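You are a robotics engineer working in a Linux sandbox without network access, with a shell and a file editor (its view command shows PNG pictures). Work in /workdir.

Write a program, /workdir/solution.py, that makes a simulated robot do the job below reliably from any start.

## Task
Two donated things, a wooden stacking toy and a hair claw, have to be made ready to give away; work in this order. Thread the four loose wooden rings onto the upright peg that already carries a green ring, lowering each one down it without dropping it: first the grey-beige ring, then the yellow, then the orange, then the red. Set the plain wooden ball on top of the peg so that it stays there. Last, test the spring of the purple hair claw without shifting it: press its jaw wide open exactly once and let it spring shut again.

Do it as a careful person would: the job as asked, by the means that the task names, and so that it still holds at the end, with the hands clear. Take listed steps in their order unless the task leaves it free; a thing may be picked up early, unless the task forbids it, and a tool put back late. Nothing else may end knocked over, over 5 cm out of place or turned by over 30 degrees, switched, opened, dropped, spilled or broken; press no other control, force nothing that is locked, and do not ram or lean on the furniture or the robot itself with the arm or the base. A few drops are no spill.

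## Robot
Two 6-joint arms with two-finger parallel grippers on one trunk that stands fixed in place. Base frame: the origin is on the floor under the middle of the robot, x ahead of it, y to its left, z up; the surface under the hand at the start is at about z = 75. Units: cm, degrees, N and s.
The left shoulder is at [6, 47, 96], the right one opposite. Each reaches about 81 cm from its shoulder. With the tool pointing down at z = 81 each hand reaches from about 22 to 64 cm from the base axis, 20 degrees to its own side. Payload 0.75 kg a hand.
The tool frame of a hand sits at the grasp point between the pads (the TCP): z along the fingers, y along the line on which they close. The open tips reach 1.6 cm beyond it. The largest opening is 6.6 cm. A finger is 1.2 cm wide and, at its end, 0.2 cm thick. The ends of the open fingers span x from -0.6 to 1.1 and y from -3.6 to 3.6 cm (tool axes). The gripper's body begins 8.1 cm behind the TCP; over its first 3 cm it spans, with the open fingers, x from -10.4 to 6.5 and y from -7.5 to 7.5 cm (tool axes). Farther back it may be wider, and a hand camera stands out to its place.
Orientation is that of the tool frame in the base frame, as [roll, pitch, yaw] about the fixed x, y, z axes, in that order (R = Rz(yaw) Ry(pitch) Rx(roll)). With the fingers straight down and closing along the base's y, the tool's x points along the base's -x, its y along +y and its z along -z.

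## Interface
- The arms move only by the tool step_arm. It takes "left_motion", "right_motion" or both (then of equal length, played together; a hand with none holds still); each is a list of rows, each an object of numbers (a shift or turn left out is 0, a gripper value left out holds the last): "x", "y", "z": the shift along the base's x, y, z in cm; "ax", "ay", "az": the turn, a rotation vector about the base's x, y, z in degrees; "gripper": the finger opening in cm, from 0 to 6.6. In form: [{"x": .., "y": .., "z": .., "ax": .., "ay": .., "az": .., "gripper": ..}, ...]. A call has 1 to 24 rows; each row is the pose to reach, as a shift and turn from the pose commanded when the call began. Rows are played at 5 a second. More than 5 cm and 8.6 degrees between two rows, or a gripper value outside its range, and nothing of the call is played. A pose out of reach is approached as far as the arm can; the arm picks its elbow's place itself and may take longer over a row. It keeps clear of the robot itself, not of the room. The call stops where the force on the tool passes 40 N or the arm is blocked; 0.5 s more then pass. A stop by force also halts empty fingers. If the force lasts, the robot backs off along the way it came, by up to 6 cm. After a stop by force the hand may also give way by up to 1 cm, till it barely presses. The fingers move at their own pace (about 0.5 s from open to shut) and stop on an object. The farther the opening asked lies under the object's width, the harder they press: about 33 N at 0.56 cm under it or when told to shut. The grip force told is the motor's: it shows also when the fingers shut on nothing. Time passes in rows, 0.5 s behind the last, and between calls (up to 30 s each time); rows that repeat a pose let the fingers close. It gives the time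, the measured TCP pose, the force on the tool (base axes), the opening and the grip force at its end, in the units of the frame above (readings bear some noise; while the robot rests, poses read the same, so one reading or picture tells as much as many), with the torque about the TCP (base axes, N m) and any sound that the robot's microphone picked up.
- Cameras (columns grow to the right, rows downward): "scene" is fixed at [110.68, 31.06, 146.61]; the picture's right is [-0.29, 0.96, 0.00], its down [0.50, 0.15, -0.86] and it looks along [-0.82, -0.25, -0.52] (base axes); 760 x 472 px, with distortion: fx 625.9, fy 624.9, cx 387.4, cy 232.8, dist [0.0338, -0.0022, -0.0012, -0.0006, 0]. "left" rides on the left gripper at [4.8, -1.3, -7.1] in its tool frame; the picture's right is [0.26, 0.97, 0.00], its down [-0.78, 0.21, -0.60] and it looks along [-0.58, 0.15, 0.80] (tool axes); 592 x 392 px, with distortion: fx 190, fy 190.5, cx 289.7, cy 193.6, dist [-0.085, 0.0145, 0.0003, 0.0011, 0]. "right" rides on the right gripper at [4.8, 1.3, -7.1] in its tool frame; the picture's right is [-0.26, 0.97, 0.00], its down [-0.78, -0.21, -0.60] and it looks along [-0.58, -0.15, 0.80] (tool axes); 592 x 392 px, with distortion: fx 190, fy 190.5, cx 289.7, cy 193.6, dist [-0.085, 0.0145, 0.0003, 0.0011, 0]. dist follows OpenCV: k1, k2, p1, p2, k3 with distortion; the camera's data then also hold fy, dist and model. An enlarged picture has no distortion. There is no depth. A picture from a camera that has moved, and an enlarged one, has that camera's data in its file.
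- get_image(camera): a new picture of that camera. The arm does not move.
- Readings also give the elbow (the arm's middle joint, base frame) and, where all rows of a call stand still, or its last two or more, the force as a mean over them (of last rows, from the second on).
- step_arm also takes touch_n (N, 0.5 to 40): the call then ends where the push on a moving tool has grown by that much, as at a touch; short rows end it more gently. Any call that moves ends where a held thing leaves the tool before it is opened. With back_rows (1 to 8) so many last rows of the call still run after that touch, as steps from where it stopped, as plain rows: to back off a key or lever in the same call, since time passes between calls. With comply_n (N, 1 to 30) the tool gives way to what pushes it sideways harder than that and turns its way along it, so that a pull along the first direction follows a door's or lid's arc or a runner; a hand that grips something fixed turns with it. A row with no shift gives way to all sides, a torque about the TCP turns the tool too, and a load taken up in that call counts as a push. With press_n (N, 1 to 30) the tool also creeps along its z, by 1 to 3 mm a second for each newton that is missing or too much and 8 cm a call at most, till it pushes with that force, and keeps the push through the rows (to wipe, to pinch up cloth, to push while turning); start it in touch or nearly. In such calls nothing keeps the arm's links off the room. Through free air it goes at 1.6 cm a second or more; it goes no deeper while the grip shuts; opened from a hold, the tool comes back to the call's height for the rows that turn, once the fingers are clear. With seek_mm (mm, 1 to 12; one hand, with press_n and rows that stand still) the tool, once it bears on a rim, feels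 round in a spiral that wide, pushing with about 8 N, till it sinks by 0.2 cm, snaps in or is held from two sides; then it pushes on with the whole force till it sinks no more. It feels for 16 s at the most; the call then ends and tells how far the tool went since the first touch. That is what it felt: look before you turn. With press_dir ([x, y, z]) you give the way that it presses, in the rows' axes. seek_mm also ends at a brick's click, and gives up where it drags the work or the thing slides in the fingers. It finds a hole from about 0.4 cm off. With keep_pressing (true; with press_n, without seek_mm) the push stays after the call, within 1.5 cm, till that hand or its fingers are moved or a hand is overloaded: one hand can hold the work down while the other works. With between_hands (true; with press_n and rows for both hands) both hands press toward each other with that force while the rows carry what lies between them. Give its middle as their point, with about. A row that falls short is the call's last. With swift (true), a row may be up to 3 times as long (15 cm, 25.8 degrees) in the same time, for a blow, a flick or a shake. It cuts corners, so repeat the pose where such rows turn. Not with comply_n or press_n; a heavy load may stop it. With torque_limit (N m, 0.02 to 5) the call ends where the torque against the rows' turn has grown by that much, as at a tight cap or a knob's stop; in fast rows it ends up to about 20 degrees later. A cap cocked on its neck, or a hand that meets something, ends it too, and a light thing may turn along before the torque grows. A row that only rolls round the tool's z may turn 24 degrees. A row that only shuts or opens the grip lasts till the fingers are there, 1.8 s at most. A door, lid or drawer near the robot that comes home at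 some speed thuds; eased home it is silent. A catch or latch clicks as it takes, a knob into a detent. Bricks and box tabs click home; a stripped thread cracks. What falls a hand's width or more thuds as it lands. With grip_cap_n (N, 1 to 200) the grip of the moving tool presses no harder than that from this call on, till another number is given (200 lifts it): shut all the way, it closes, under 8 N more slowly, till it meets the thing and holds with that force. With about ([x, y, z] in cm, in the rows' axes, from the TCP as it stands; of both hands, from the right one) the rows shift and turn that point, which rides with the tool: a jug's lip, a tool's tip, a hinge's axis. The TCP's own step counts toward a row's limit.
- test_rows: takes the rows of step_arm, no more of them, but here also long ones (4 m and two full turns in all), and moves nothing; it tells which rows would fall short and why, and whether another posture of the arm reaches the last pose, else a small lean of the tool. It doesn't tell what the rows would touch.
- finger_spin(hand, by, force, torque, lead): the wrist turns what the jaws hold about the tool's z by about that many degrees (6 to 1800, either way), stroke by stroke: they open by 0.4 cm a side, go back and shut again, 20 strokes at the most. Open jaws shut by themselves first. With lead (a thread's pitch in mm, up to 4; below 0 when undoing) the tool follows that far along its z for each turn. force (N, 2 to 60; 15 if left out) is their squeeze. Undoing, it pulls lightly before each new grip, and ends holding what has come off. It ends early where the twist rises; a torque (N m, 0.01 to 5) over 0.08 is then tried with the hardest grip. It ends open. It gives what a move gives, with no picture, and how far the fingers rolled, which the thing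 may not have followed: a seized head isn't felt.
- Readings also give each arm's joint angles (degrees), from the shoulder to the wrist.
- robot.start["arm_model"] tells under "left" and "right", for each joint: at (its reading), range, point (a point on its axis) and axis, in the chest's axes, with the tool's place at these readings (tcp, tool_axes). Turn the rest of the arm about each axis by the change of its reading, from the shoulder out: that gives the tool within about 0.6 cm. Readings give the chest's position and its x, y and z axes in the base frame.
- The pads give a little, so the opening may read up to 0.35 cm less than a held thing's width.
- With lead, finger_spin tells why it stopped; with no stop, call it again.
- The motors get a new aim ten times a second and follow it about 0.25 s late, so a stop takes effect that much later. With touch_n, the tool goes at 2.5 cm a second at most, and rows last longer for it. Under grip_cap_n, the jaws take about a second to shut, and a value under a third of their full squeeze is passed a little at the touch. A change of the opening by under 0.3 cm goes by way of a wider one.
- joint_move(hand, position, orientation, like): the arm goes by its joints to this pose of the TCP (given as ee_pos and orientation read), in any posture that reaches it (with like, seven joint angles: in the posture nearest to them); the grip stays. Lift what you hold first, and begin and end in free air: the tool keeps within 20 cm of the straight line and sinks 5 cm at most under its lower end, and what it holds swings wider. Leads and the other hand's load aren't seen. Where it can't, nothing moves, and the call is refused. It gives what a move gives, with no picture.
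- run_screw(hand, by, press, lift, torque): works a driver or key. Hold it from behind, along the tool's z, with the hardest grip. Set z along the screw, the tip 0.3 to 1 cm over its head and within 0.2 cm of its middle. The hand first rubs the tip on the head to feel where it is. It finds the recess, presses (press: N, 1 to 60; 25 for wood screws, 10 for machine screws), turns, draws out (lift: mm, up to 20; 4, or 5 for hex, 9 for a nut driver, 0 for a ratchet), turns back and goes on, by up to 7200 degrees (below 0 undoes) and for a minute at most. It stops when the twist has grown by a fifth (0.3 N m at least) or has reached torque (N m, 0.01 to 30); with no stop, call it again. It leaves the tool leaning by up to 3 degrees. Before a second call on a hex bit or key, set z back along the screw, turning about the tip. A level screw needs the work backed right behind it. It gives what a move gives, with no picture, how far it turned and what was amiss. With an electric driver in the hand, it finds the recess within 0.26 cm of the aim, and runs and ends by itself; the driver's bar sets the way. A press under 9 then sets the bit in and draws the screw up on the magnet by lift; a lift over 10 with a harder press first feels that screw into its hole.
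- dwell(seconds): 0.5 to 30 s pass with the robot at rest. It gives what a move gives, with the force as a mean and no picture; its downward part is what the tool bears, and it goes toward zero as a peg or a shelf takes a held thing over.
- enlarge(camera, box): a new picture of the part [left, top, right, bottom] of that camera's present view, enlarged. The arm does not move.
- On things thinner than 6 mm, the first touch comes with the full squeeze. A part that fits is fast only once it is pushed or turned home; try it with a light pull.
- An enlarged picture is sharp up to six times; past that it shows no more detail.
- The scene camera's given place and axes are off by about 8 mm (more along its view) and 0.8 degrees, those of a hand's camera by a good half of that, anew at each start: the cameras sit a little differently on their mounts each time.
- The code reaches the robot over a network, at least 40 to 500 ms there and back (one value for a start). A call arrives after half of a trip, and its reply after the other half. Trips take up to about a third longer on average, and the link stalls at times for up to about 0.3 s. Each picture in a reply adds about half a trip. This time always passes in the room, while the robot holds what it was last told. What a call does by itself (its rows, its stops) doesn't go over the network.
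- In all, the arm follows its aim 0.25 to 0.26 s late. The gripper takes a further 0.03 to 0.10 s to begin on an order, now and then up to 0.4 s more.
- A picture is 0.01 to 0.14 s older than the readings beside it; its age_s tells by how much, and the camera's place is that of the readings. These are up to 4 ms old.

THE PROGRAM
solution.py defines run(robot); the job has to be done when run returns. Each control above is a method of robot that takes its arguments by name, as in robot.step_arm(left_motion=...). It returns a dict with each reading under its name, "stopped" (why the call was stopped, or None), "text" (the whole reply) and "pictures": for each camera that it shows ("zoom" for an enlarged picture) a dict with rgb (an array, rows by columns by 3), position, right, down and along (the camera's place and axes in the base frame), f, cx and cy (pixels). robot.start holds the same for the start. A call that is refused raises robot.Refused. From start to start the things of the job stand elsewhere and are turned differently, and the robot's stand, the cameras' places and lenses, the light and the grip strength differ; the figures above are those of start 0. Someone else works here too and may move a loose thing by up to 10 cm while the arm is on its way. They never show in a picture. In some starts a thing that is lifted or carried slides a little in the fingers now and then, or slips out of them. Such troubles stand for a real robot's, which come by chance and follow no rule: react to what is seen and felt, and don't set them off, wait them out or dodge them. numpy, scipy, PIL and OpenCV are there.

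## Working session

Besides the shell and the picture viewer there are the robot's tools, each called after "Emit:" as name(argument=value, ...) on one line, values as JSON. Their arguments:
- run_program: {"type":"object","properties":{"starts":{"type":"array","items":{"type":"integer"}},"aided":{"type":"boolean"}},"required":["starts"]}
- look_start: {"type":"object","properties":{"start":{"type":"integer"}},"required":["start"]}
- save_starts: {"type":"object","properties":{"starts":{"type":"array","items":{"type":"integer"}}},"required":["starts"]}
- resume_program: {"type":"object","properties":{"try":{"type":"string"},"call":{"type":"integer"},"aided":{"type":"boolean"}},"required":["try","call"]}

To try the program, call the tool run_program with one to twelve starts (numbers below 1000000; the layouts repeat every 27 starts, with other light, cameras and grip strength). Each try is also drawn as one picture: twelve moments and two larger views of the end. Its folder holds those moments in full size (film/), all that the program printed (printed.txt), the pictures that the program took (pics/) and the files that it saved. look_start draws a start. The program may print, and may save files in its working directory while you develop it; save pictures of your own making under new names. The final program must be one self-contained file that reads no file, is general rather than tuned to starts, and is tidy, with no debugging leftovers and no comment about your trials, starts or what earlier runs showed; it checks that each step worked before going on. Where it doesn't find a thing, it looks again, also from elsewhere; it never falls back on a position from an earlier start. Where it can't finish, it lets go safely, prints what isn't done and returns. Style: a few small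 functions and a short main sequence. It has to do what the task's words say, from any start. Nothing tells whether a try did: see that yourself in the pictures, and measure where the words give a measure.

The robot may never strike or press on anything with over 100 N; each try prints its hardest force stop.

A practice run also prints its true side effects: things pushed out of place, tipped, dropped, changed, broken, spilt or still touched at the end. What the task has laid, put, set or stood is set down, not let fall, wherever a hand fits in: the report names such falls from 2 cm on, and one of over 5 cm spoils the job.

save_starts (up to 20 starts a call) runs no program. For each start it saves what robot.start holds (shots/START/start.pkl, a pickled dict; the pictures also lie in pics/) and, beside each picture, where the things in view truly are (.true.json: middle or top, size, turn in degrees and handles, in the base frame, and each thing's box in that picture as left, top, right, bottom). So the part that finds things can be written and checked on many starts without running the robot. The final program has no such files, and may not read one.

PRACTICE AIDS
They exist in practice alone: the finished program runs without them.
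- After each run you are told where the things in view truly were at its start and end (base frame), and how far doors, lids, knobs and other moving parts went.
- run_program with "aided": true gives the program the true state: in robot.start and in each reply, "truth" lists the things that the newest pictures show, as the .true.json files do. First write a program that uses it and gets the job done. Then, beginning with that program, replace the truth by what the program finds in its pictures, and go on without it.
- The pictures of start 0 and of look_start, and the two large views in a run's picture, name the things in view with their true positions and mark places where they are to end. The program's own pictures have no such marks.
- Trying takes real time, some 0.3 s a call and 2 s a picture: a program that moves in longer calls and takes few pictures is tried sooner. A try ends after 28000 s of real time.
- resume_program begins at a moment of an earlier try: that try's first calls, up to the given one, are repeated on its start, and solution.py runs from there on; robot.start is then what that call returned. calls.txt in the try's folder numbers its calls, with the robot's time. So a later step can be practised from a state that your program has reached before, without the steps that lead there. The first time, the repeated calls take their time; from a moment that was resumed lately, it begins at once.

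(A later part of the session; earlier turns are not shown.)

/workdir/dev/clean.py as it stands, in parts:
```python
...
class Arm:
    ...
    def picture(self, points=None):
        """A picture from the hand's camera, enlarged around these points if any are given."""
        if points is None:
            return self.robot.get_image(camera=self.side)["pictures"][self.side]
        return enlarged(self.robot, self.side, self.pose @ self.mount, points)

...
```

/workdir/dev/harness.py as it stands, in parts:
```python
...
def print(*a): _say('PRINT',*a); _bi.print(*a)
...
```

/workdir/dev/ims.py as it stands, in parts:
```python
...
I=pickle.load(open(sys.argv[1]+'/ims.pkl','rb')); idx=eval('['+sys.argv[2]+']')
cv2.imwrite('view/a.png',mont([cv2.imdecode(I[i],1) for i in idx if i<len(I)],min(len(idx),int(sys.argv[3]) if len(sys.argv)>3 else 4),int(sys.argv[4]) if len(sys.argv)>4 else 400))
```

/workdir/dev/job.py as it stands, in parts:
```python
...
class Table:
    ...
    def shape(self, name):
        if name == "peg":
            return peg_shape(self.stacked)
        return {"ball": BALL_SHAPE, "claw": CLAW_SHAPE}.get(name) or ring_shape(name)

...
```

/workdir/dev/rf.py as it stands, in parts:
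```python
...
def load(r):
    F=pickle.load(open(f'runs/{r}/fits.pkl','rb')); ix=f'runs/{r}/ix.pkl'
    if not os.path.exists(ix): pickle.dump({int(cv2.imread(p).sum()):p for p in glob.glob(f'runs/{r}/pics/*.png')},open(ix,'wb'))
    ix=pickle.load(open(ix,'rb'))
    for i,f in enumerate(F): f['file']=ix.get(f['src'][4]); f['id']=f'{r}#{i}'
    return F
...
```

Emit:
run_program(starts=[100,101,102,103,104,105,106,107,108,109,110,111])

```text
start 100: the program ran to its end; ended at 383 s after 223 calls; force stops 0; side effects: none; picture: runs/026_start100/film.png
truly, at the start (base frame, cm): stacking ring middle [62.4, -16.8, 75.9], turned 86.0 degrees; stacking peg middle [42.2, -25.1, 81.3], turned 93.0 degrees; stacking ring middle [46.4, -14.9, 75.9], turned 177.0 degrees; stacking ring middle [36.7, -36.4, 75.9], turned 171.0 degrees; stacking ring middle [33.1, -20.4, 75.9], turned 70.0 degrees; wooden ball middle [53.1, 3.0, 77.2], turned 55.0 degrees; hair claw jaw middle [40.8, 0.0, 76.7], turned to -0.0 degrees (shut 0.0, open 60.0); stacking ring middle [42.2, -25.1, 77.7], turned 93.0 degrees; gift box lid middle [59.9, 27.0, 83.9], turned -88.0 degrees; packing card middle [52.0, 59.0, 75.0], turned -90.0 degrees; ink pad middle [64.0, 55.0, 75.8], turned -90.0 degrees; gift box middle [59.9, 27.0, 79.8], turned -88.0 degrees; rubber stamp middle [62.0, 65.0, 78.9], turned -90.0 degrees; song book middle [61.1, -33.0, 75.6], turned -102.0 degrees
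truly, at the end (base frame, cm): stacking ring middle [41.8, -25.3, 79.6], turned 58.0 degrees; stacking peg middle [42.0, -25.2, 81.3], turned 92.0 degrees; stacking ring middle [41.9, -25.3, 81.4], turned 169.0 degrees; stacking ring middle [42.0, -25.2, 83.3], turned 115.0 degrees; stacking ring middle [42.0, -25.4, 85.1], turned 127.0 degrees; wooden ball middle [42.1, -25.3, 88.3], turned 11.0 degrees; hair claw jaw middle [41.1, 0.1, 76.7], turned to -0.0 degrees (shut 0.0, open 60.0); hair claw middle [38.6, 0.1, 77.2], turned -90.0 degrees; stacking ring middle [42.0, -25.3, 77.7], turned 92.0 degrees; gift box lid middle [59.9, 27.0, 83.9], turned -88.0 degrees; gift box middle [59.9, 27.0, 79.8], turned -88.0 degrees; packing card middle [52.0, 59.0, 75.0], turned -90.0 degrees; ink pad middle [64.0, 55.0, 75.8], turned -90.0 degrees; rubber stamp middle [62.0, 65.0, 78.9], turned -90.0 degrees; song book middle [61.1, -33.0, 75.6], turned -102.0 degrees
truly, parts that move: hair claw jaw turns from 0 (shut) to 60 (open) degrees: -0 at the start, -0 to 60 on the way, -0 at the end; rear wheels turns from 0 (shut) to 360 (open) degrees: -0 at the start, -0 to -0 on the way, -0 at the end; front wheels turns from 0 (shut) to 360 (open) degrees: -0 at the start, -0 to -0 on the way, -0 at the end

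start 101: the program ran to its end; ended at 443 s after 252 calls; force stops 0; side effects: none; picture: runs/026_start101/film.png
truly, at the start (base frame, cm): stacking ring middle [53.4, -17.3, 75.9], turned -99.0 degrees; stacking peg middle [34.4, -25.3, 81.3], turned 171.0 degrees; stacking ring middle [39.2, -8.5, 75.9], turned -116.0 degrees; stacking ring middle [34.0, -37.5, 75.9], turned 105.0 degrees; stacking ring middle [25.1, -29.4, 75.9], turned -81.0 degrees; wooden ball middle [49.7, 0.1, 77.2], turned 152.0 degrees; hair claw jaw middle [30.8, 0.0, 76.7], turned to -0.0 degrees (shut 0.0, open 60.0); gift box lid middle [49.9, 27.0, 83.9], turned -88.0 degrees; nail polish bottle cap middle [48.1, -56.7, 79.5], turned -90.0 degrees; stacking ring middle [34.4, -25.3, 77.7], turned 171.0 degrees; packing card middle [42.0, 59.0, 75.0], turned -90.0 degrees; nail polish bottle cap middle [47.5, -59.7, 79.5], turned -90.0 degrees; nail polish bottle cap middle [52.3, -55.5, 79.5], turned -90.0 degrees; nail polish bottle cap middle [45.1, -61.8, 79.5], turned -90.0 degrees; ink pad middle [54.0, 55.0, 75.8], turned -90.0 degrees; nail polish bottle cap middle [50.8, -58.2, 79.5], turned -90.0 degrees
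truly, at the end (base frame, cm): stacking ring middle [34.3, -25.4, 79.6], turned -126.0 degrees; stacking peg middle [34.3, -25.3, 81.3], turned 171.0 degrees; stacking ring middle [34.2, -25.5, 81.4], turned -88.0 degrees; stacking ring middle [34.2, -25.5, 83.3], turned 34.0 degrees; stacking ring middle [34.2, -25.5, 85.1], turned 144.0 degrees; wooden ball middle [34.2, -25.4, 88.3], turned 143.0 degrees; hair claw jaw middle [31.0, 0.1, 76.7], turned to -0.0 degrees (shut 0.0, open 60.0); hair claw middle [28.5, 0.1, 77.2], turned -90.0 degrees; stacking ring middle [34.3, -25.4, 77.7], turned 171.0 degrees; gift box lid middle [49.9, 27.0, 83.9], turned -88.0 degrees; gift box middle [49.9, 27.0, 79.8], turned -88.0 degrees; packing card middle [42.0, 59.0, 75.0], turned -90.0 degrees; ink pad middle [54.0, 55.0, 75.8], turned -90.0 degrees; rubber stamp middle [52.0, 65.0, 78.9], turned -90.0 degrees; kitchen scale tare button middle [63.4, 51.5, 76.9], slid to -0.0 (shut 0.0, open 0.2); song book middle [51.1, -33.0, 75.6], turned -102.0 degrees
truly, parts that move: hair claw jaw turns from 0 (shut) to 60 (open) degrees: -0 at the start, -0 to 60 on the way, -0 at the end; rear wheels turns from 0 (shut) to 360 (open) degrees: -0 at the start, -0 to -0 on the way, -0 at the end; front wheels turns from 0 (shut) to 360 (open) degrees: -0 at the start, -0 to -0 on the way, -0 at the end; kitchen scale tare button slides from 0 (shut) to 2 (open) mm: -0 at the start, -0 to -0 on the way, -0 at the end

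start 102: the program ran to its end; ended at 417 s after 306 calls; force stops 0; side effects: none; picture: runs/026_start102/film.png
truly, at the start (base frame, cm): stacking ring middle [49.3, -17.6, 75.9], turned -61.0 degrees; stacking peg middle [32.6, -25.1, 81.3], turned -78.0 degrees; stacking ring middle [38.8, -15.5, 75.9], turned -120.0 degrees; stacking ring middle [34.0, -34.1, 75.9], turned -27.0 degrees; stacking ring middle [23.5, -22.9, 75.9], turned 0.0 degrees; wooden ball middle [44.8, 5.3, 77.2], turned -89.0 degrees; hair claw jaw middle [30.8, 0.0, 76.7], turned to -0.0 degrees (shut 0.0, open 60.0); gift box lid middle [49.9, 27.0, 83.9], turned -88.0 degrees; packing card middle [42.0, 59.0, 75.0], turned -90.0 degrees; ink pad middle [54.0, 55.0, 75.8], turned -90.0 degrees; rubber stamp middle [52.0, 65.0, 78.9], turned -90.0 degrees; gift box middle [49.9, 27.0, 79.8], turned -88.0 degrees; kitchen scale tare button middle [63.4, 51.5, 76.9], slid to -0.0 (shut 0.0, open 0.2); stacking ring middle [32.6, -25.1, 77.7], turned -78.0 degrees; nail polish bottle cap middle [48.1, -56.7, 79.5], turned -90.0 degrees; kitchen scale middle [72.0, 57.0, 75.9], turned -90.0 degrees
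truly, at the end (base frame, cm): stacking ring middle [32.4, -25.2, 79.6], turned -6.0 degrees; stacking peg middle [32.5, -25.1, 81.3], turned -78.0 degrees; stacking ring middle [32.4, -25.1, 81.4], turned -25.0 degrees; stacking ring middle [32.4, -25.1, 83.3], turned -93.0 degrees; stacking ring middle [32.3, -25.1, 85.1], turned -105.0 degrees; wooden ball middle [32.4, -25.1, 88.3], turned -111.0 degrees; hair claw jaw middle [30.8, 0.0, 76.7], turned to -0.0 degrees (shut 0.0, open 60.0); hair claw middle [28.4, 0.0, 77.2], turned -90.0 degrees; gift box lid middle [49.9, 27.0, 83.9], turned -88.0 degrees; packing card middle [42.0, 59.0, 75.0], turned -90.0 degrees; stacking ring middle [32.5, -25.1, 77.7], turned -78.0 degrees; ink pad middle [54.0, 55.0, 75.8], turned -90.0 degrees; rubber stamp middle [52.0, 65.0, 78.9], turned -90.0 degrees; gift box middle [49.9, 27.0, 79.8], turned -88.0 degrees; kitchen scale tare button middle [63.4, 51.5, 76.9], slid to -0.0 (shut 0.0, open 0.2); kitchen scale middle [72.0, 57.0, 75.9], turned -90.0 degrees
truly, parts that move: hair claw jaw turns from 0 (shut) to 60 (open) degrees: -0 at the start, -0 to 60 on the way, -0 at the end; kitchen scale tare button slides from 0 (shut) to 2 (open) mm: -0 at the start, -0 to -0 on the way, -0 at the end; rear wheels turns from 0 (shut) to 360 (open) degrees: -0 at the start, -0 to -0 on the way, -0 at the end; front wheels turns from 0 (shut) to 360 (open) degrees: -0 at the start, -0 to -0 on the way, -0 at the end

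start 103: the program ran to its end; ended at 374 s after 224 calls; force stops 0; side effects: none; picture: runs/026_start103/film.png
truly, at the start (base frame, cm): stacking ring middle [62.6, -16.4, 75.9], turned 112.0 degrees; stacking peg middle [44.3, -25.0, 81.3], turned 87.0 degrees; stacking ring middle [52.2, -10.4, 75.9], turned -114.0 degrees; stacking ring middle [46.5, -36.7, 75.9], turned 62.0 degrees; stacking ring middle [27.8, -25.9, 75.9], turned -115.0 degrees; wooden ball middle [56.9, 3.1, 77.2], turned 27.0 degrees; hair claw jaw middle [40.8, 0.0, 76.7], turned to -0.0 degrees (shut 0.0, open 60.0); stacking ring middle [44.3, -25.0, 77.7], turned 87.0 degrees; nail polish bottle cap middle [58.1, -56.7, 79.5], turned -90.0 degrees; nail polish bottle cap middle [57.5, -59.7, 79.5], turned -90.0 degrees; nail polish bottle cap middle [55.1, -61.8, 79.5], turned -90.0 degrees; gift box lid middle [59.9, 27.0, 83.9], turned -88.0 degrees; nail polish bottle cap middle [62.3, -55.5, 79.5], turned -90.0 degrees; nail polish bottle cap middle [52.7, -63.9, 79.5], turned -90.0 degrees; nail polish bottle cap middle [60.8, -58.2, 79.5], turned -90.0 degrees; packing card middle [52.0, 59.0, 75.0], turned -90.0 degrees
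truly, at the end (base frame, cm): stacking ring middle [44.0, -25.1, 79.6], turned 113.0 degrees; stacking peg middle [44.2, -25.0, 81.3], turned 87.0 degrees; stacking ring middle [44.0, -25.0, 81.4], turned -115.0 degrees; stacking ring middle [44.0, -25.1, 83.3], turned 17.0 degrees; stacking ring middle [44.1, -25.1, 85.1], turned 149.0 degrees; wooden ball middle [44.2, -25.1, 88.3], turned -17.0 degrees; hair claw jaw middle [41.2, 0.0, 76.7], turned to -0.0 degrees (shut 0.0, open 60.0); hair claw middle [38.8, -0.1, 77.2], turned -90.0 degrees; stacking ring middle [44.2, -25.0, 77.7], turned 87.0 degrees; gift box lid middle [59.9, 27.0, 83.9], turned -88.0 degrees; packing card middle [52.0, 59.0, 75.0], turned -90.0 degrees; gift box middle [59.9, 27.0, 79.8], turned -88.0 degrees; ink pad middle [64.0, 55.0, 75.8], turned -90.0 degrees; rubber stamp middle [62.0, 65.0, 78.9], turned -90.0 degrees; song book middle [61.1, -33.0, 75.6], turned -102.0 degrees
truly, parts that move: hair claw jaw turns from 0 (shut) to 60 (open) degrees: -0 at the start, -0 to 60 on the way, -0 at the end; rear wheels turns from 0 (shut) to 360 (open) degrees: -0 at the start, -0 to -0 on the way, -0 at the end; front wheels turns from 0 (shut) to 360 (open) degrees: -0 at the start, -0 to -0 on the way, -0 at the end

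start 104: the program ran to its end; ended at 341 s after 211 calls; force stops 0; side effects: none; picture: runs/026_start104/film.png
truly, at the start (base frame, cm): stacking ring middle [51.4, -16.8, 75.9], turned 78.0 degrees; stacking peg middle [35.7, -21.9, 81.3], turned 96.0 degrees; stacking ring middle [40.6, -11.6, 75.9], turned -108.0 degrees; stacking ring middle [38.9, -35.0, 75.9], turned -84.0 degrees; stacking ring middle [22.4, -21.4, 75.9], turned 25.0 degrees; wooden ball middle [60.8, -17.2, 77.2], turned 52.0 degrees; hair claw jaw middle [35.8, 0.0, 76.7], turned to -0.0 degrees (shut 0.0, open 60.0); gift box lid middle [54.9, 27.0, 83.9], turned -88.0 degrees; packing card middle [47.0, 59.0, 75.0], turned -90.0 degrees; ink pad middle [59.0, 55.0, 75.8], turned -90.0 degrees; gift box middle [54.9, 27.0, 79.8], turned -88.0 degrees; rubber stamp middle [57.0, 65.0, 78.9], turned -90.0 degrees; stacking ring middle [35.7, -21.9, 77.7], turned 96.0 degrees; kitchen scale tare button middle [68.4, 51.5, 76.9], slid to -0.0 (shut 0.0, open 0.2)
truly, at the end (base frame, cm): stacking ring middle [35.6, -21.9, 79.6], turned 113.0 degrees; stacking peg middle [35.7, -21.9, 81.3], turned 96.0 degrees; stacking ring middle [35.5, -21.8, 81.4], turned -114.0 degrees; stacking ring middle [35.5, -21.9, 83.3], turned -136.0 degrees; stacking ring middle [35.5, -21.9, 85.1], turned -93.0 degrees; wooden ball middle [35.6, -21.9, 88.3], turned 63.0 degrees; hair claw jaw middle [35.9, 0.1, 76.7], turned to -0.0 degrees (shut 0.0, open 60.0); hair claw middle [33.4, 0.1, 77.2], turned -90.0 degrees; stacking ring middle [35.7, -21.9, 77.7], turned 96.0 degrees; gift box lid middle [54.9, 27.0, 83.9], turned -88.0 degrees; packing card middle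 [47.0, 59.0, 75.0], turned -90.0 degrees; ink pad middle [59.0, 55.0, 75.8], turned -90.0 degrees; gift box middle [54.9, 27.0, 79.8], turned -88.0 degrees; rubber stamp middle [57.0, 65.0, 78.9], turned -90.0 degrees; kitchen scale tare button middle [68.4, 51.5, 76.9], slid to -0.0 (shut 0.0, open 0.2); song book middle [56.1, -33.0, 75.6], turned -102.0 degrees
truly, parts that move: hair claw jaw turns from 0 (shut) to 60 (open) degrees: -0 at the start, -0 to 60 on the way, -0 at the end; kitchen scale tare button slides from 0 (shut) to 2 (open) mm: -0 at the start, -0 to -0 on the way, -0 at the end; rear wheels turns from 0 (shut) to 360 (open) degrees: -0 at the start, -0 to -0 on the way, -0 at the end; front wheels turns from 0 (shut) to 360 (open) degrees: -0 at the start, -0 to -0 on the way, -0 at the end

start 105: the program ran to its end; ended at 467 s after 216 calls; force stops 0; side effects: none; picture: runs/026_start105/film.png
truly, at the start (base frame, cm): stacking ring middle [50.4, -16.3, 75.9], turned -131.0 degrees; stacking peg middle [36.5, -25.0, 81.3], turned -64.0 degrees; stacking ring middle [41.4, -14.4, 75.9], turned 89.0 degrees; stacking ring middle [38.4, -39.2, 75.9], turned -74.0 degrees; stacking ring middle [25.3, -31.7, 75.9], turned -30.0 degrees; wooden ball middle [59.4, 0.9, 77.2], turned -79.0 degrees; hair claw jaw middle [35.8, 0.0, 76.7], turned to -0.0 degrees (shut 0.0, open 60.0); gift box lid middle [54.9, 27.0, 83.9], turned -88.0 degrees; stacking ring middle [36.5, -25.0, 77.7], turned -64.0 degrees; packing card middle [47.0, 59.0, 75.0], turned -90.0 degrees; ink pad middle [59.0, 55.0, 75.8], turned -90.0 degrees; gift box middle [54.9, 27.0, 79.8], turned -88.0 degrees; rubber stamp middle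 [57.0, 65.0, 78.9], turned -90.0 degrees; kitchen scale tare button middle [68.4, 51.5, 76.9], slid to -0.0 (shut 0.0, open 0.2)
truly, at the end (base frame, cm): stacking ring middle [36.4, -25.2, 79.6], turned -90.0 degrees; stacking peg middle [36.4, -25.1, 81.3], turned -64.0 degrees; stacking ring middle [36.3, -25.1, 81.4], turned 92.0 degrees; stacking ring middle [36.4, -25.0, 83.3], turned -131.0 degrees; stacking ring middle [36.5, -25.0, 85.1], turned -104.0 degrees; wooden ball middle [36.5, -25.0, 88.3], turned -113.0 degrees; hair claw jaw middle [35.7, 0.0, 76.7], turned to -0.0 degrees (shut 0.0, open 60.0); hair claw middle [33.3, 0.0, 77.2], turned -90.0 degrees; stacking ring middle [36.4, -25.1, 77.7], turned -64.0 degrees; gift box lid middle [54.9, 27.0, 83.9], turned -88.0 degrees; gift box middle [54.9, 27.0, 79.8], turned -88.0 degrees; packing card middle [47.0, 59.0, 75.0], turned -90.0 degrees; ink pad middle [59.0, 55.0, 75.8], turned -90.0 degrees; rubber stamp middle [57.0, 65.0, 78.9], turned -90.0 degrees; song book middle [56.1, -33.0, 75.6], turned -102.0 degrees
truly, parts that move: hair claw jaw turns from 0 (shut) to 60 (open) degrees: -0 at the start, -0 to 60 on the way, -0 at the end; kitchen scale tare button slides from 0 (shut) to 2 (open) mm: -0 at the start, -0 to -0 on the way, -0 at the end; rear wheels turns from 0 (shut) to 360 (open) degrees: -0 at the start, -0 to -0 on the way, -0 at the end; front wheels turns from 0 (shut) to 360 (open) degrees: -0 at the start, -0 to -0 on the way, -0 at the end

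start 106: the program ran to its end; ended at 425 s after 318 calls; force stops 0; side effects: none; picture: runs/026_start106/film.png
truly, at the start (base frame, cm): stacking ring middle [54.7, -17.9, 75.9], turned -137.0 degrees; stacking peg middle [35.1, -23.3, 81.3], turned 79.0 degrees; stacking ring middle [37.0, -13.0, 75.9], turned -90.0 degrees; stacking ring middle [24.9, -32.4, 75.9], turned 10.0 degrees; stacking ring middle [22.5, -22.3, 75.9], turned -102.0 degrees; wooden ball middle [57.3, -8.0, 77.2], turned 31.0 degrees; hair claw jaw middle [30.8, 0.0, 76.7], turned to -0.0 degrees (shut 0.0, open 60.0); gift box lid middle [49.9, 27.0, 83.9], turned -88.0 degrees; nail polish bottle cap middle [48.1, -56.7, 79.5], turned -90.0 degrees; nail polish bottle cap middle [47.5, -59.7, 79.5], turned -90.0 degrees; nail polish bottle cap middle [45.1, -61.8, 79.5], turned -90.0 degrees; nail polish bottle cap middle [52.3, -55.5, 79.5], turned -90.0 degrees; nail polish bottle cap middle [50.8, -58.2, 79.5], turned -90.0 degrees; nail polish bottle cap middle [42.7, -63.9, 79.5], turned -90.0 degrees; packing card middle [42.0, 59.0, 75.0], turned -90.0 degrees; ink pad middle [54.0, 55.0, 75.8], turned -90.0 degrees
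truly, at the end (base frame, cm): stacking ring middle [34.9, -23.4, 79.6], turned -149.0 degrees; stacking peg middle [35.0, -23.3, 81.3], turned 79.0 degrees; stacking ring middle [34.8, -23.3, 81.4], turned -8.0 degrees; stacking ring middle [34.8, -23.3, 83.3], turned -89.0 degrees; stacking ring middle [34.8, -23.3, 85.1], turned 119.0 degrees; wooden ball middle [34.9, -23.3, 88.3], turned 35.0 degrees; hair claw jaw middle [30.6, 0.2, 76.7], turned to -0.0 degrees (shut 0.0, open 60.0); hair claw middle [28.1, 0.2, 77.2], turned -90.0 degrees; stacking ring middle [35.0, -23.3, 77.7], turned 79.0 degrees; gift box lid middle [49.9, 27.0, 83.9], turned -88.0 degrees; gift box middle [49.9, 27.0, 79.8], turned -88.0 degrees; packing card middle [42.0, 59.0, 75.0], turned -90.0 degrees; ink pad middle [54.0, 55.0, 75.8], turned -90.0 degrees; rubber stamp middle [52.0, 65.0, 78.9], turned -90.0 degrees; kitchen scale tare button middle [63.4, 51.5, 76.9], slid to -0.0 (shut 0.0, open 0.2); song book middle [51.1, -33.0, 75.6], turned -102.0 degrees
truly, parts that move: hair claw jaw turns from 0 (shut) to 60 (open) degrees: -0 at the start, -0 to 60 on the way, -0 at the end; kitchen scale tare button slides from 0 (shut) to 2 (open) mm: -0 at the start, -0 to -0 on the way, -0 at the end; rear wheels turns from 0 (shut) to 360 (open) degrees: -0 at the start, -0 to -0 on the way, -0 at the end; front wheels turns from 0 (shut) to 360 (open) degrees: -0 at the start, -0 to -0 on the way, -0 at the end

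start 107: the program ran to its end; ended at 369 s after 211 calls; force stops 0; side effects: none; picture: runs/026_start107/film.png
truly, at the start (base frame, cm): stacking ring middle [59.2, -16.1, 75.9], turned -85.0 degrees; stacking peg middle [39.0, -23.0, 81.3], turned -90.0 degrees; stacking ring middle [41.3, -13.1, 75.9], turned 85.0 degrees; stacking ring middle [36.6, -32.8, 75.9], turned 149.0 degrees; stacking ring middle [30.3, -24.6, 75.9], turned -132.0 degrees; wooden ball middle [52.1, -6.6, 77.2], turned 165.0 degrees; hair claw jaw middle [35.8, 0.0, 76.7], turned to -0.0 degrees (shut 0.0, open 60.0); hair claw middle [33.4, 0.0, 77.2], turned -90.0 degrees; nail polish bottle cap middle [53.1, -56.7, 79.5], turned -90.0 degrees; nail polish bottle cap middle [52.5, -59.7, 79.5], turned -90.0 degrees; stacking ring middle [39.0, -23.0, 77.7], turned -90.0 degrees; nail polish bottle cap middle [57.3, -55.5, 79.5], turned -90.0 degrees; nail polish bottle cap middle [55.8, -58.2, 79.5], turned -90.0 degrees; nail polish bottle cap middle [47.7, -63.9, 79.5], turned -90.0 degrees; nail polish bottle middle [53.1, -56.7, 78.6], turned -90.0 degrees; song book middle [56.1, -33.0, 75.6], turned -102.0 degrees
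truly, at the end (base frame, cm): stacking ring middle [38.6, -23.1, 79.6], turned -100.0 degrees; stacking peg middle [38.9, -23.1, 81.3], turned -90.0 degrees; stacking ring middle [38.7, -23.2, 81.4], turned 176.0 degrees; stacking ring middle [38.7, -23.2, 83.3], turned 91.0 degrees; stacking ring middle [38.7, -23.1, 85.1], turned -70.0 degrees; wooden ball middle [38.8, -23.1, 88.3], turned 159.0 degrees; hair claw jaw middle [36.2, 0.0, 76.7], turned to -0.0 degrees (shut 0.0, open 60.0); hair claw middle [33.7, 0.0, 77.2], turned -90.0 degrees; stacking ring middle [38.8, -23.1, 77.7], turned -90.0 degrees; gift box lid middle [54.9, 27.0, 83.9], turned -88.0 degrees; packing card middle [47.0, 59.0, 75.0], turned -90.0 degrees; gift box middle [54.9, 27.0, 79.8], turned -88.0 degrees; ink pad middle [59.0, 55.0, 75.8], turned -90.0 degrees; rubber stamp middle [57.0, 65.0, 78.9], turned -90.0 degrees; song book middle [56.1, -33.0, 75.6], turned -102.0 degrees; kitchen scale tare button middle [68.4, 51.5, 76.9], slid to -0.0 (shut 0.0, open 0.2)
truly, parts that move: hair claw jaw turns from 0 (shut) to 60 (open) degrees: -0 at the start, -0 to 60 on the way, -0 at the end; rear wheels turns from 0 (shut) to 360 (open) degrees: -0 at the start, -0 to -0 on the way, -0 at the end; front wheels turns from 0 (shut) to 360 (open) degrees: -0 at the start, -0 to -0 on the way, -0 at the end; kitchen scale tare button slides from 0 (shut) to 2 (open) mm: -0 at the start, -0 to -0 on the way, -0 at the end

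start 108: the program ran to its end; ended at 452 s after 216 calls; force stops 0; side effects: none; picture: runs/026_start108/film.png
truly, at the start (base frame, cm): stacking ring middle [53.7, -21.6, 75.9], turned -84.0 degrees; stacking peg middle [39.0, -28.0, 81.3], turned -90.0 degrees; stacking ring middle [43.4, -19.8, 75.9], turned -9.0 degrees; stacking ring middle [39.0, -39.1, 75.9], turned 85.0 degrees; stacking ring middle [29.3, -25.8, 75.9], turned -129.0 degrees; wooden ball middle [50.8, -2.4, 77.2], turned -67.0 degrees; hair claw jaw middle [35.8, -5.0, 76.7], turned to -0.0 degrees (shut 0.0, open 60.0); packing card middle [47.0, 54.0, 75.0], turned -90.0 degrees; stacking ring middle [39.0, -28.0, 77.7], turned -90.0 degrees; ink pad middle [59.0, 50.0, 75.8], turned -90.0 degrees; rubber stamp middle [57.0, 60.0, 78.9], turned -90.0 degrees; gift box lid middle [54.9, 22.0, 83.9], turned -88.0 degrees; nail polish bottle cap middle [53.1, -61.7, 79.5], turned -90.0 degrees; gift box middle [54.9, 22.0, 79.8], turned -88.0 degrees; kitchen scale tare button middle [68.4, 46.5, 76.9], slid to -0.0 (shut 0.0, open 0.2); rice cake bag middle [33.6, -68.9, 76.4], turned -167.0 degrees
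truly, at the end (base frame, cm): stacking ring middle [39.0, -27.9, 79.6], turned -20.0 degrees; stacking peg middle [39.0, -27.9, 81.3], turned -89.0 degrees; stacking ring middle [39.1, -27.9, 81.4], turned 97.0 degrees; stacking ring middle [39.2, -28.0, 83.3], turned 30.0 degrees; stacking ring middle [39.2, -28.0, 85.1], turned -51.0 degrees; wooden ball middle [39.2, -28.0, 88.3], turned -60.0 degrees; hair claw jaw middle [35.9, -5.0, 76.7], turned to -0.0 degrees (shut 0.0, open 60.0); hair claw middle [33.4, -5.0, 77.2], turned -90.0 degrees; stacking ring middle [39.1, -27.9, 77.7], turned -89.0 degrees; gift box lid middle [54.9, 22.0, 83.9], turned -88.0 degrees; packing card middle [47.0, 54.0, 75.0], turned -90.0 degrees; gift box middle [54.9, 22.0, 79.8], turned -88.0 degrees; ink pad middle [59.0, 50.0, 75.8], turned -90.0 degrees; rubber stamp middle [57.0, 60.0, 78.9], turned -90.0 degrees; kitchen scale tare button middle [68.4, 46.5, 76.9], slid to -0.0 (shut 0.0, open 0.2); song book middle [56.1, -38.0, 75.6], turned -102.0 degrees
truly, parts that move: hair claw jaw turns from 0 (shut) to 60 (open) degrees: -0 at the start, -0 to 60 on the way, -0 at the end; kitchen scale tare button slides from 0 (shut) to 2 (open) mm: -0 at the start, -0 to -0 on the way, -0 at the end; rear wheels turns from 0 (shut) to 360 (open) degrees: -0 at the start, -0 to -0 on the way, -0 at the end; front wheels turns from 0 (shut) to 360 (open) degrees: -0 at the start, -0 to -0 on the way, -0 at the end

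start 109: the program ran to its end; ended at 418 s after 292 calls; force stops 0; side effects: none; picture: runs/026_start109/film.png
truly, at the start (base frame, cm): stacking ring middle [58.2, -15.8, 75.9], turned -144.0 degrees; stacking peg middle [34.0, -23.0, 81.3], turned -90.0 degrees; stacking ring middle [37.0, -13.0, 75.9], turned -90.0 degrees; stacking ring middle [27.7, -32.1, 75.9], turned 46.0 degrees; stacking ring middle [24.3, -22.6, 75.9], turned 22.0 degrees; wooden ball middle [52.3, -2.1, 77.2], turned 76.0 degrees; hair claw jaw middle [30.8, 0.0, 76.7], turned to -0.0 degrees (shut 0.0, open 60.0); gift box lid middle [49.9, 27.0, 83.9], turned -88.0 degrees; nail polish bottle cap middle [48.1, -56.7, 79.5], turned -90.0 degrees; nail polish bottle cap middle [52.3, -55.5, 79.5], turned -90.0 degrees; nail polish bottle cap middle [47.5, -59.7, 79.5], turned -90.0 degrees; nail polish bottle cap middle [50.8, -58.2, 79.5], turned -90.0 degrees; nail polish bottle cap middle [45.1, -61.8, 79.5], turned -90.0 degrees; packing card middle [42.0, 59.0, 75.0], turned -90.0 degrees; nail polish bottle cap middle [42.7, -63.9, 79.5], turned -90.0 degrees; ink pad middle [54.0, 55.0, 75.8], turned -90.0 degrees
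truly, at the end (base frame, cm): stacking ring middle [33.9, -23.1, 79.6], turned -144.0 degrees; stacking peg middle [34.0, -23.0, 81.3], turned -90.0 degrees; stacking ring middle [33.9, -23.0, 81.4], turned 2.0 degrees; stacking ring middle [33.8, -23.0, 83.3], turned -39.0 degrees; stacking ring middle [33.8, -23.1, 85.1], turned -92.0 degrees; wooden ball middle [33.8, -23.0, 88.3], turned 72.0 degrees; hair claw jaw middle [30.7, 0.0, 76.7], turned to -0.0 degrees (shut 0.0, open 60.0); hair claw middle [28.3, 0.1, 77.2], turned -91.0 degrees; stacking ring middle [34.0, -23.0, 77.7], turned -90.0 degrees; gift box lid middle [49.9, 27.0, 83.9], turned -88.0 degrees; gift box middle [49.9, 27.0, 79.8], turned -88.0 degrees; packing card middle [42.0, 59.0, 75.0], turned -90.0 degrees; ink pad middle [54.0, 55.0, 75.8], turned -90.0 degrees; rubber stamp middle [52.0, 65.0, 78.9], turned -90.0 degrees; kitchen scale tare button middle [63.4, 51.5, 76.9], slid to -0.0 (shut 0.0, open 0.2); song book middle [51.1, -33.0, 75.6], turned -102.0 degrees
truly, parts that move: hair claw jaw turns from 0 (shut) to 60 (open) degrees: -0 at the start, -0 to 60 on the way, -0 at the end; kitchen scale tare button slides from 0 (shut) to 2 (open) mm: -0 at the start, -0 to -0 on the way, -0 at the end; rear wheels turns from 0 (shut) to 360 (open) degrees: -0 at the start, -0 to -0 on the way, -0 at the end; front wheels turns from 0 (shut) to 360 (open) degrees: -0 at the start, -0 to -0 on the way, -0 at the end
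Trying again: the grey-beige ring is not where it was.

start 110: the program ran to its end; ended at 409 s after 219 calls; force stops 0; side effects: none; picture: runs/026_start110/film.png
truly, at the start (base frame, cm): stacking ring middle [52.7, -18.2, 75.9], turned -160.0 degrees; stacking peg middle [39.0, -23.0, 81.3], turned -90.0 degrees; stacking ring middle [42.0, -13.0, 75.9], turned -90.0 degrees; stacking ring middle [38.0, -32.8, 75.9], turned 19.0 degrees; stacking ring middle [30.2, -22.2, 75.9], turned 24.0 degrees; wooden ball middle [49.2, 4.4, 77.2], turned 150.0 degrees; hair claw jaw middle [35.8, 0.0, 76.7], turned to -0.0 degrees (shut 0.0, open 60.0); hair claw middle [33.4, 0.0, 77.2], turned -90.0 degrees; stacking ring middle [39.0, -23.0, 77.7], turned -90.0 degrees; song book middle [56.1, -33.0, 75.6], turned -102.0 degrees; nail polish bottle cap middle [57.3, -55.5, 79.5], turned -90.0 degrees; nail polish bottle middle [53.1, -56.7, 78.6], turned -90.0 degrees; nail polish bottle cap middle [47.7, -63.9, 79.5], turned -90.0 degrees; nail polish bottle middle [57.3, -55.5, 78.6], turned -90.0 degrees; nail polish bottle middle [50.1, -61.8, 78.6], turned -90.0 degrees; gift box lid middle [54.9, 27.0, 83.9], turned -88.0 degrees
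truly, at the end (base frame, cm): stacking ring middle [38.8, -23.3, 79.6], turned -174.0 degrees; stacking peg middle [38.9, -23.1, 81.3], turned -90.0 degrees; stacking ring middle [38.7, -23.3, 81.4], turned -104.0 degrees; stacking ring middle [38.8, -23.2, 83.3], turned -37.0 degrees; stacking ring middle [38.7, -23.3, 85.1], turned 104.0 degrees; wooden ball middle [38.8, -23.2, 88.3], turned 95.0 degrees; hair claw jaw middle [36.1, 0.1, 76.7], turned to -0.0 degrees (shut 0.0, open 60.0); hair claw middle [33.7, 0.1, 77.2], turned -90.0 degrees; stacking ring middle [38.9, -23.1, 77.7], turned -90.0 degrees; gift box lid middle [54.9, 27.0, 83.9], turned -88.0 degrees; packing card middle [47.0, 59.0, 75.0], turned -90.0 degrees; gift box middle [54.9, 27.0, 79.8], turned -88.0 degrees; ink pad middle [59.0, 55.0, 75.8], turned -90.0 degrees; rubber stamp middle [57.0, 65.0, 78.9], turned -90.0 degrees; song book middle [56.1, -33.0, 75.6], turned -102.0 degrees; kitchen scale tare button middle [68.4, 51.5, 76.9], slid to -0.0 (shut 0.0, open 0.2)
truly, parts that move: hair claw jaw turns from 0 (shut) to 60 (open) degrees: -0 at the start, -0 to 60 on the way, -0 at the end; kitchen scale tare button slides from 0 (shut) to 2 (open) mm: -0 at the start, -0 to -0 on the way, -0 at the end; rear wheels turns from 0 (shut) to 360 (open) degrees: -0 at the start, -0 to -0 on the way, -0 at the end; front wheels turns from 0 (shut) to 360 (open) degrees: -0 at the start, -0 to -0 on the way, -0 at the end
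Trying again: the ball is not where it was.
Trying again: the ball is not where it was.

start 111: the program ran to its end; ended at 593 s after 293 calls; force stops 0; side effects: none; picture: runs/026_start111/film.png
truly, at the start (base frame, cm): stacking ring middle [59.1, -22.6, 75.9], turned -118.0 degrees; stacking peg middle [44.0, -28.0, 81.3], turned -90.0 degrees; stacking ring middle [45.9, -19.2, 75.9], turned -103.0 degrees; stacking ring middle [39.6, -38.0, 75.9], turned -126.0 degrees; stacking ring middle [34.3, -29.5, 75.9], turned 87.0 degrees; wooden ball middle [57.9, -0.5, 77.2], turned 164.0 degrees; hair claw jaw middle [40.8, -5.0, 76.7], turned to -0.0 degrees (shut 0.0, open 60.0); packing card middle [52.0, 54.0, 75.0], turned -90.0 degrees; ink pad middle [64.0, 50.0, 75.8], turned -90.0 degrees; rubber stamp middle [62.0, 60.0, 78.9], turned -90.0 degrees; gift box lid middle [59.9, 22.0, 83.9], turned -88.0 degrees; gift box middle [59.9, 22.0, 79.8], turned -88.0 degrees; stacking ring middle [44.0, -28.0, 77.7], turned -90.0 degrees; kitchen scale tare button middle [73.4, 46.5, 76.9], slid to -0.0 (shut 0.0, open 0.2)
truly, at the end (base frame, cm): stacking ring middle [43.8, -28.1, 79.6], turned -117.0 degrees; stacking peg middle [43.9, -28.0, 81.3], turned -90.0 degrees; stacking ring middle [43.7, -28.0, 81.4], turned -3.0 degrees; stacking ring middle [43.7, -28.0, 83.3], turned 172.0 degrees; stacking ring middle [43.8, -28.1, 85.1], turned 136.0 degrees; wooden ball middle [44.0, -28.0, 88.3], turned 113.0 degrees; hair claw jaw middle [41.2, -5.0, 76.7], turned to -0.0 degrees (shut 0.0, open 60.0); hair claw middle [38.7, -5.0, 77.2], turned -90.0 degrees; stacking ring middle [43.9, -28.0, 77.7], turned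 -90.0 degrees; packing card middle [52.0, 54.0, 75.0], turned -90.0 degrees; gift box lid middle [59.9, 22.0, 83.9], turned -88.0 degrees; ink pad middle [64.0, 50.0, 75.8], turned -90.0 degrees; rubber stamp middle [62.0, 60.0, 78.9], turned -90.0 degrees; gift box middle [59.9, 22.0, 79.8], turned -88.0 degrees; kitchen scale tare button middle [73.4, 46.5, 76.9], slid to -0.0 (shut 0.0, open 0.2); song book middle [61.1, -38.0, 75.6], turned -102.0 degrees
truly, parts that move: hair claw jaw turns from 0 (shut) to 60 (open) degrees: -0 at the start, -0 to 60 on the way, -0 at the end; kitchen scale tare button slides from 0 (shut) to 2 (open) mm: -0 at the start, -0 to -0 on the way, -0 at the end; rear wheels turns from 0 (shut) to 360 (open) degrees: -0 at the start, -0 to -0 on the way, -0 at the end; front wheels turns from 0 (shut) to 360 (open) degrees: -0 at the start, -0 to -0 on the way, -0 at the end
Trying again: cannot make out the ball in the hand.
Trying again: cannot make out the ball in the hand.
```

View /workdir/runs/026_start111/film.png

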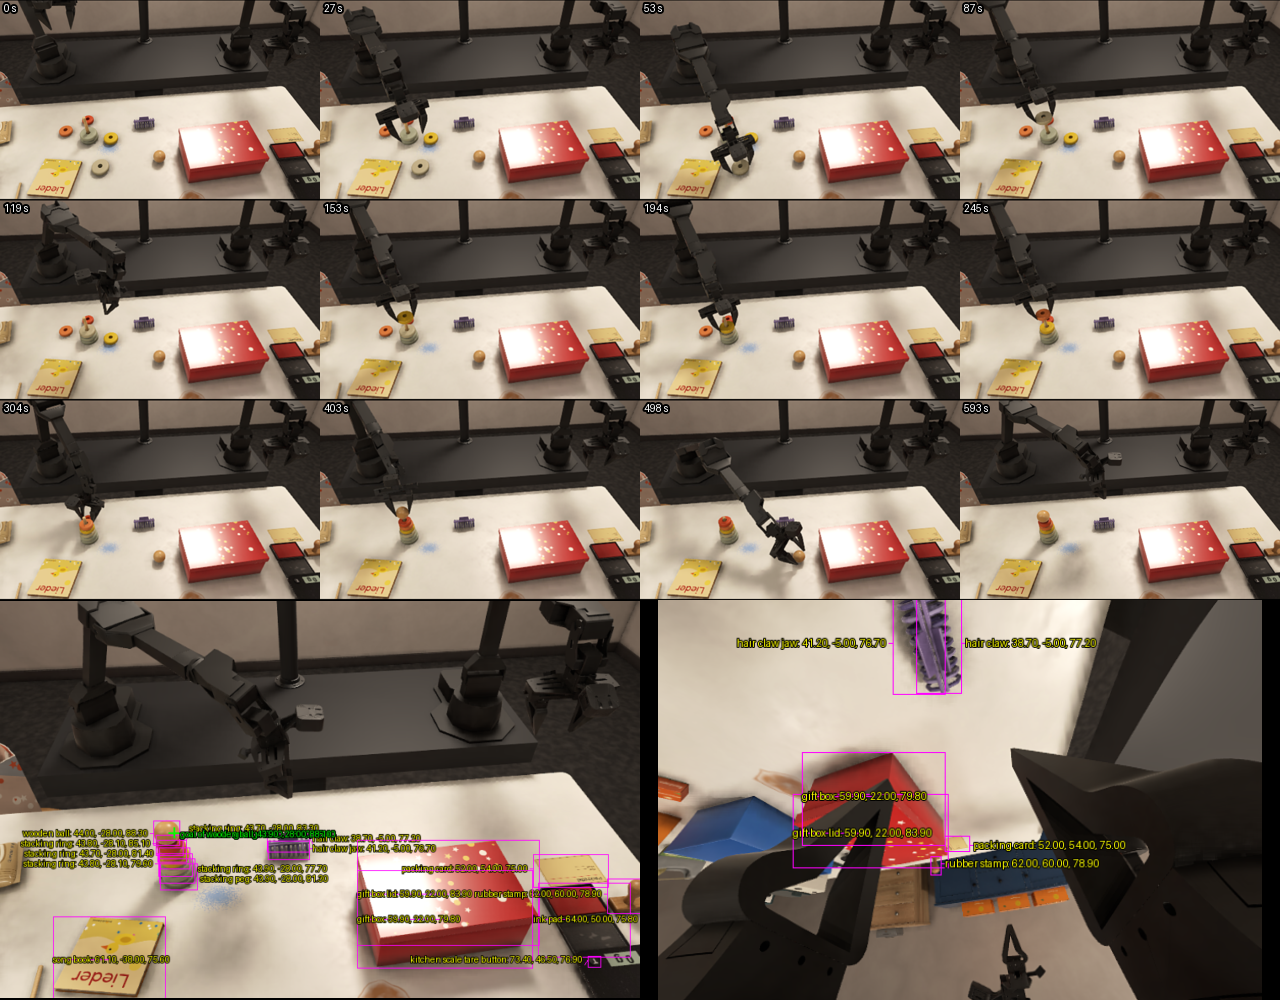

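```bash
cd /workdir; ls runs/026_start111 runs/026_start111/pics | tail -70 | tr '\n' ' '; echo; sed -n '150,293p' runs/026_start111/calls.txt | cut -c1-60 | awk '{printf "%s | ", $0}' | cut -c1-6000
```

```text
217_zoom.json 217_zoom.png 218_zoom.json 218_zoom.png 222_zoom.json 222_zoom.png 225_zoom.json 225_zoom.png 227_zoom.json 227_zoom.png 229_zoom.json 229_zoom.png 235_zoom.json 235_zoom.png 237_zoom.json 237_zoom.png 245_zoom.json 245_zoom.png 247_zoom.json 247_zoom.png 251_zoom.json 251_zoom.png 255_zoom.json 255_zoom.png 262_zoom.json 262_zoom.png 264_zoom.json 264_zoom.png 276_zoom.json 276_zoom.png 277_zoom.json 277_zoom.png 280_zoom.json 280_zoom.png 281_zoom.json 281_zoom.png 284_zoom.json 284_zoom.png 287_zoom.json 287_zoom.png 289_zoom.json 289_zoom.png 294_zoom.json 294_zoom.png 299_zoom.json 299_zoom.png 301_zoom.json 301_zoom.png 308_zoom.json 308_zoom.png 310_zoom.json 310_zoom.png 312_zoom.json 312_zoom.png 316_zoom.json 316_zoom.png 320_zoom.json 320_zoom.png 321_zoom.json 321_zoom.png 324_zoom.json 324_zoom.png 328_zoom.json 328_zoom.png 330_zoom.json 330_zoom.png 332_zoom.json 332_zoom.png 337_zoom.json 337_zoom.png 
150 294.4 s step_arm | 151 294.7 s enlarge | 152 296.8 s step_arm | 153 298.6 s step_arm | 154 300.5 s step_arm | 155 300.9 s enlarge | 156 304.3 s step_arm | 157 308.7 s step_arm | 158 309.1 s test_rows | 159 311.2 s joint_move | 160 311.6 s enlarge | 161 315.9 s step_arm | 162 317.8 s step_arm | 163 318.1 s enlarge | 164 321.8 s step_arm | 165 323.6 s step_arm | 166 325.3 s step_arm | 167 327.2 s step_arm | 168 329.1 s step_arm | 169 331.0 s step_arm | 170 332.8 s step_arm | 171 333.1 s enlarge | 172 337.5 s step_arm | 173 337.8 s enlarge | 174 342.6 s step_arm | 175 343.1 s enlarge | 176 348.1 s step_arm | 177 351.2 s step_arm | 178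 352.4 s joint_move | 179 352.8 s enlarge | 180 357.5 s test_rows | 181 359.5 s joint_move | 182 359.9 s enlarge | 183 361.7 s enlarge | 184 365.2 s step_arm | 185 367.0 s step_arm | 186 367.4 s enlarge | 187 370.4 s step_arm | 188 372.2 s step_arm | 189 372.5 s enlarge | 190 375.4 s step_arm | 191 375.7 s enlarge | 192 378.1 s step_arm | 193 378.4 s enlarge | 194 381.8 s step_arm | 195 386.2 s step_arm | 196 386.6 s test_rows | 197 388.8 s joint_move | 198 389.1 s enlarge | 199 394.3 s step_arm | 200 394.8 s enlarge | 201 399.4 s step_arm | 202 401.2 s step_arm | 203 403.0 s step_arm | 204 404.9 s step_arm | 205 406.8 s step_arm | 206 408.6 s step_arm | 207 409.0 s enlarge | 208 414.0 s step_arm | 209 414.4 s enlarge | 210 416.0 s test_rows | 211 418.6 s step_arm | 212 419.8 s joint_move | 213 420.2 s enlarge | 214 425.9 s step_arm | 215 427.8 s step_arm | 216 428.1 s enlarge | 217 432.8 s step_arm | 218 434.7 s step_arm | 219 436.7 s step_arm | 220 438.8 s step_arm | 221 440.7 s step_arm | 222 442.5 s step_arm | 223 442.8 s enlarge | 224 448.0 s step_arm | 225 448.4 s enlarge | 226 452.1 s step_arm | 227 454.1 s joint_move | 228 457.5 s step_arm | 229 459.4 s step_arm | 230 461.4 s step_arm | 231 464.1 s step_arm | 232 465.9 s step_arm | 233 470.1 s step_arm | 234 472.8 s joint_move | 235 473.2 s enlarge | 236 477.3 s enlarge | 237 479.6 s test_rows | 238 481.3 s joint_move | 239 481.7 s enlarge | 240 483.4 s enlarge | 241 487.0 s step_arm | 242 489.1 s step_arm | 243 489.4 s enlarge | 244 492.5 s step_arm | 245 494.4 s step_arm | 246 494.8 s enlarge | 247 497.6 s step_arm | 248 498.0 s enlarge | 249 500.6 s step_arm | 250 502.6 s step_arm | 251 504.5 s step_arm | 252 504.9 s enlarge | 253 508.3 s step_arm | 254 512.8 s step_arm | 255 513.1 s test_rows | 256 515.9 s joint_move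 | 257 516.2 s enlarge | 258 521.8 s step_arm | 259 522.1 s enlarge | 260 526.1 s step_arm | 261 528.1 s step_arm | 262 530.0 s step_arm | 263 531.8 s step_arm | 264 533.6 s step_arm | 265 533.9 s enlarge | 266 538.7 s step_arm | 267 539.0 s enlarge | 268 543.6 s step_arm | 269 543.9 s enlarge | 270 547.9 s step_arm | 271 550.7 s step_arm | 272 552.5 s joint_move | 273 552.9 s enlarge | 274 557.0 s test_rows | 275 559.0 s joint_move | 276 559.4 s enlarge | 277 561.1 s enlarge | 278 564.5 s step_arm | 279 566.4 s step_arm | 280 566.8 s enlarge | 281 569.5 s step_arm | 282 571.3 s step_arm | 283 573.2 s step_arm | 284 573.5 s enlarge | 285 576.5 s step_arm | 286 576.8 s enlarge | 287 579.6 s step_arm | 288 580.0 s enlarge | 289 582.4 s step_arm | 290 584.2 s step_arm | 291 588.3 s step_arm | 292 588.6 s enlarge | 293 592.9 s step_arm | 
```

```bash
cd /workdir; cat > dev/cp.py <<'E'
import sys,glob,cv2,numpy as np
# usage: cp.py run "calls" cols width : montage of the pictures of those calls
run=sys.argv[1]; calls=[int(c) for c in sys.argv[2].split(',')]; cols=int(sys.argv[3]); w=int(sys.argv[4])
pc=[int(l.split()[0]) for l in open(run+'/calls.txt') if l.split()[-1] in('enlarge','get_image') and l.split()[0].isdigit()]
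fs=[f for f in sorted(glob.glob(run+'/pics/*.png')) if not f.split('/')[-1].startswith('000')]
print(len(pc),len(fs)); fs=fs[-len(pc):]
ims=[]
for c in calls:
    im=cv2.imread(fs[pc.index(c)]); s=w/max(im.shape[:2]); im=cv2.resize(im,None,fx=s,fy=s,interpolation=cv2.INTER_AREA); t=np.zeros((w,w,3),np.uint8); t[:im.shape[0],:im.shape[1]]=im
    cv2.putText(t,f'c{c}',(4,20),0,.6,(0,0,255),2); ims.append(t); print(c,fs[pc.index(c)])
while len(ims)%cols: ims.append(ims[0]*0)
cv2.imwrite('view/a.png',np.vstack([np.hstack(ims[i:i+cols]) for i in range(0,len(ims),cols)]))
E
python3 dev/cp.py runs/026_start111 "207,209,223,225,267,269" 3 420; grep -v step_arm runs/026_start110/calls.txt | tail -42 | awk '{printf "%s %s %s| ", $1,$2,substr($4,1,3)}'
```

```text
96 96
207 runs/026_start111/pics/245_zoom.png
209 runs/026_start111/pics/247_zoom.png
223 runs/026_start111/pics/262_zoom.png
225 runs/026_start111/pics/264_zoom.png
267 runs/026_start111/pics/310_zoom.png
269 runs/026_start111/pics/312_zoom.png
153 286.9 joi| 154 287.1 enl| 155 291.1 tes| 156 293.0 joi| 157 293.3 enl| 158 295.1 enl| 159 295.8 enl| 160 298.9 joi| 161 299.1 get| 162 302.4 tes| 163 303.8 joi| 164 304.0 enl| 165 305.8 enl| 166 306.6 enl| 167 310.7 joi| 168 310.8 get| 169 312.7 tes| 170 314.3 joi| 171 314.5 enl| 172 316.2 enl| 174 319.6 enl| 176 322.3 enl| 178 325.6 enl| 180 328.2 enl| 183 336.1 tes| 184 338.4 joi| 185 338.6 enl| 188 346.3 enl| 193 356.1 enl| 195 361.4 enl| 197 366.1 enl| 200 374.9 joi| 201 375.1 enl| 202 380.6 tes| 203 382.5 joi| 204 382.7 enl| 205 384.6 enl| 207 387.7 enl| 209 390.3 enl| 212 394.9 enl| 214 397.4 enl| 218 404.5 enl| 
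```

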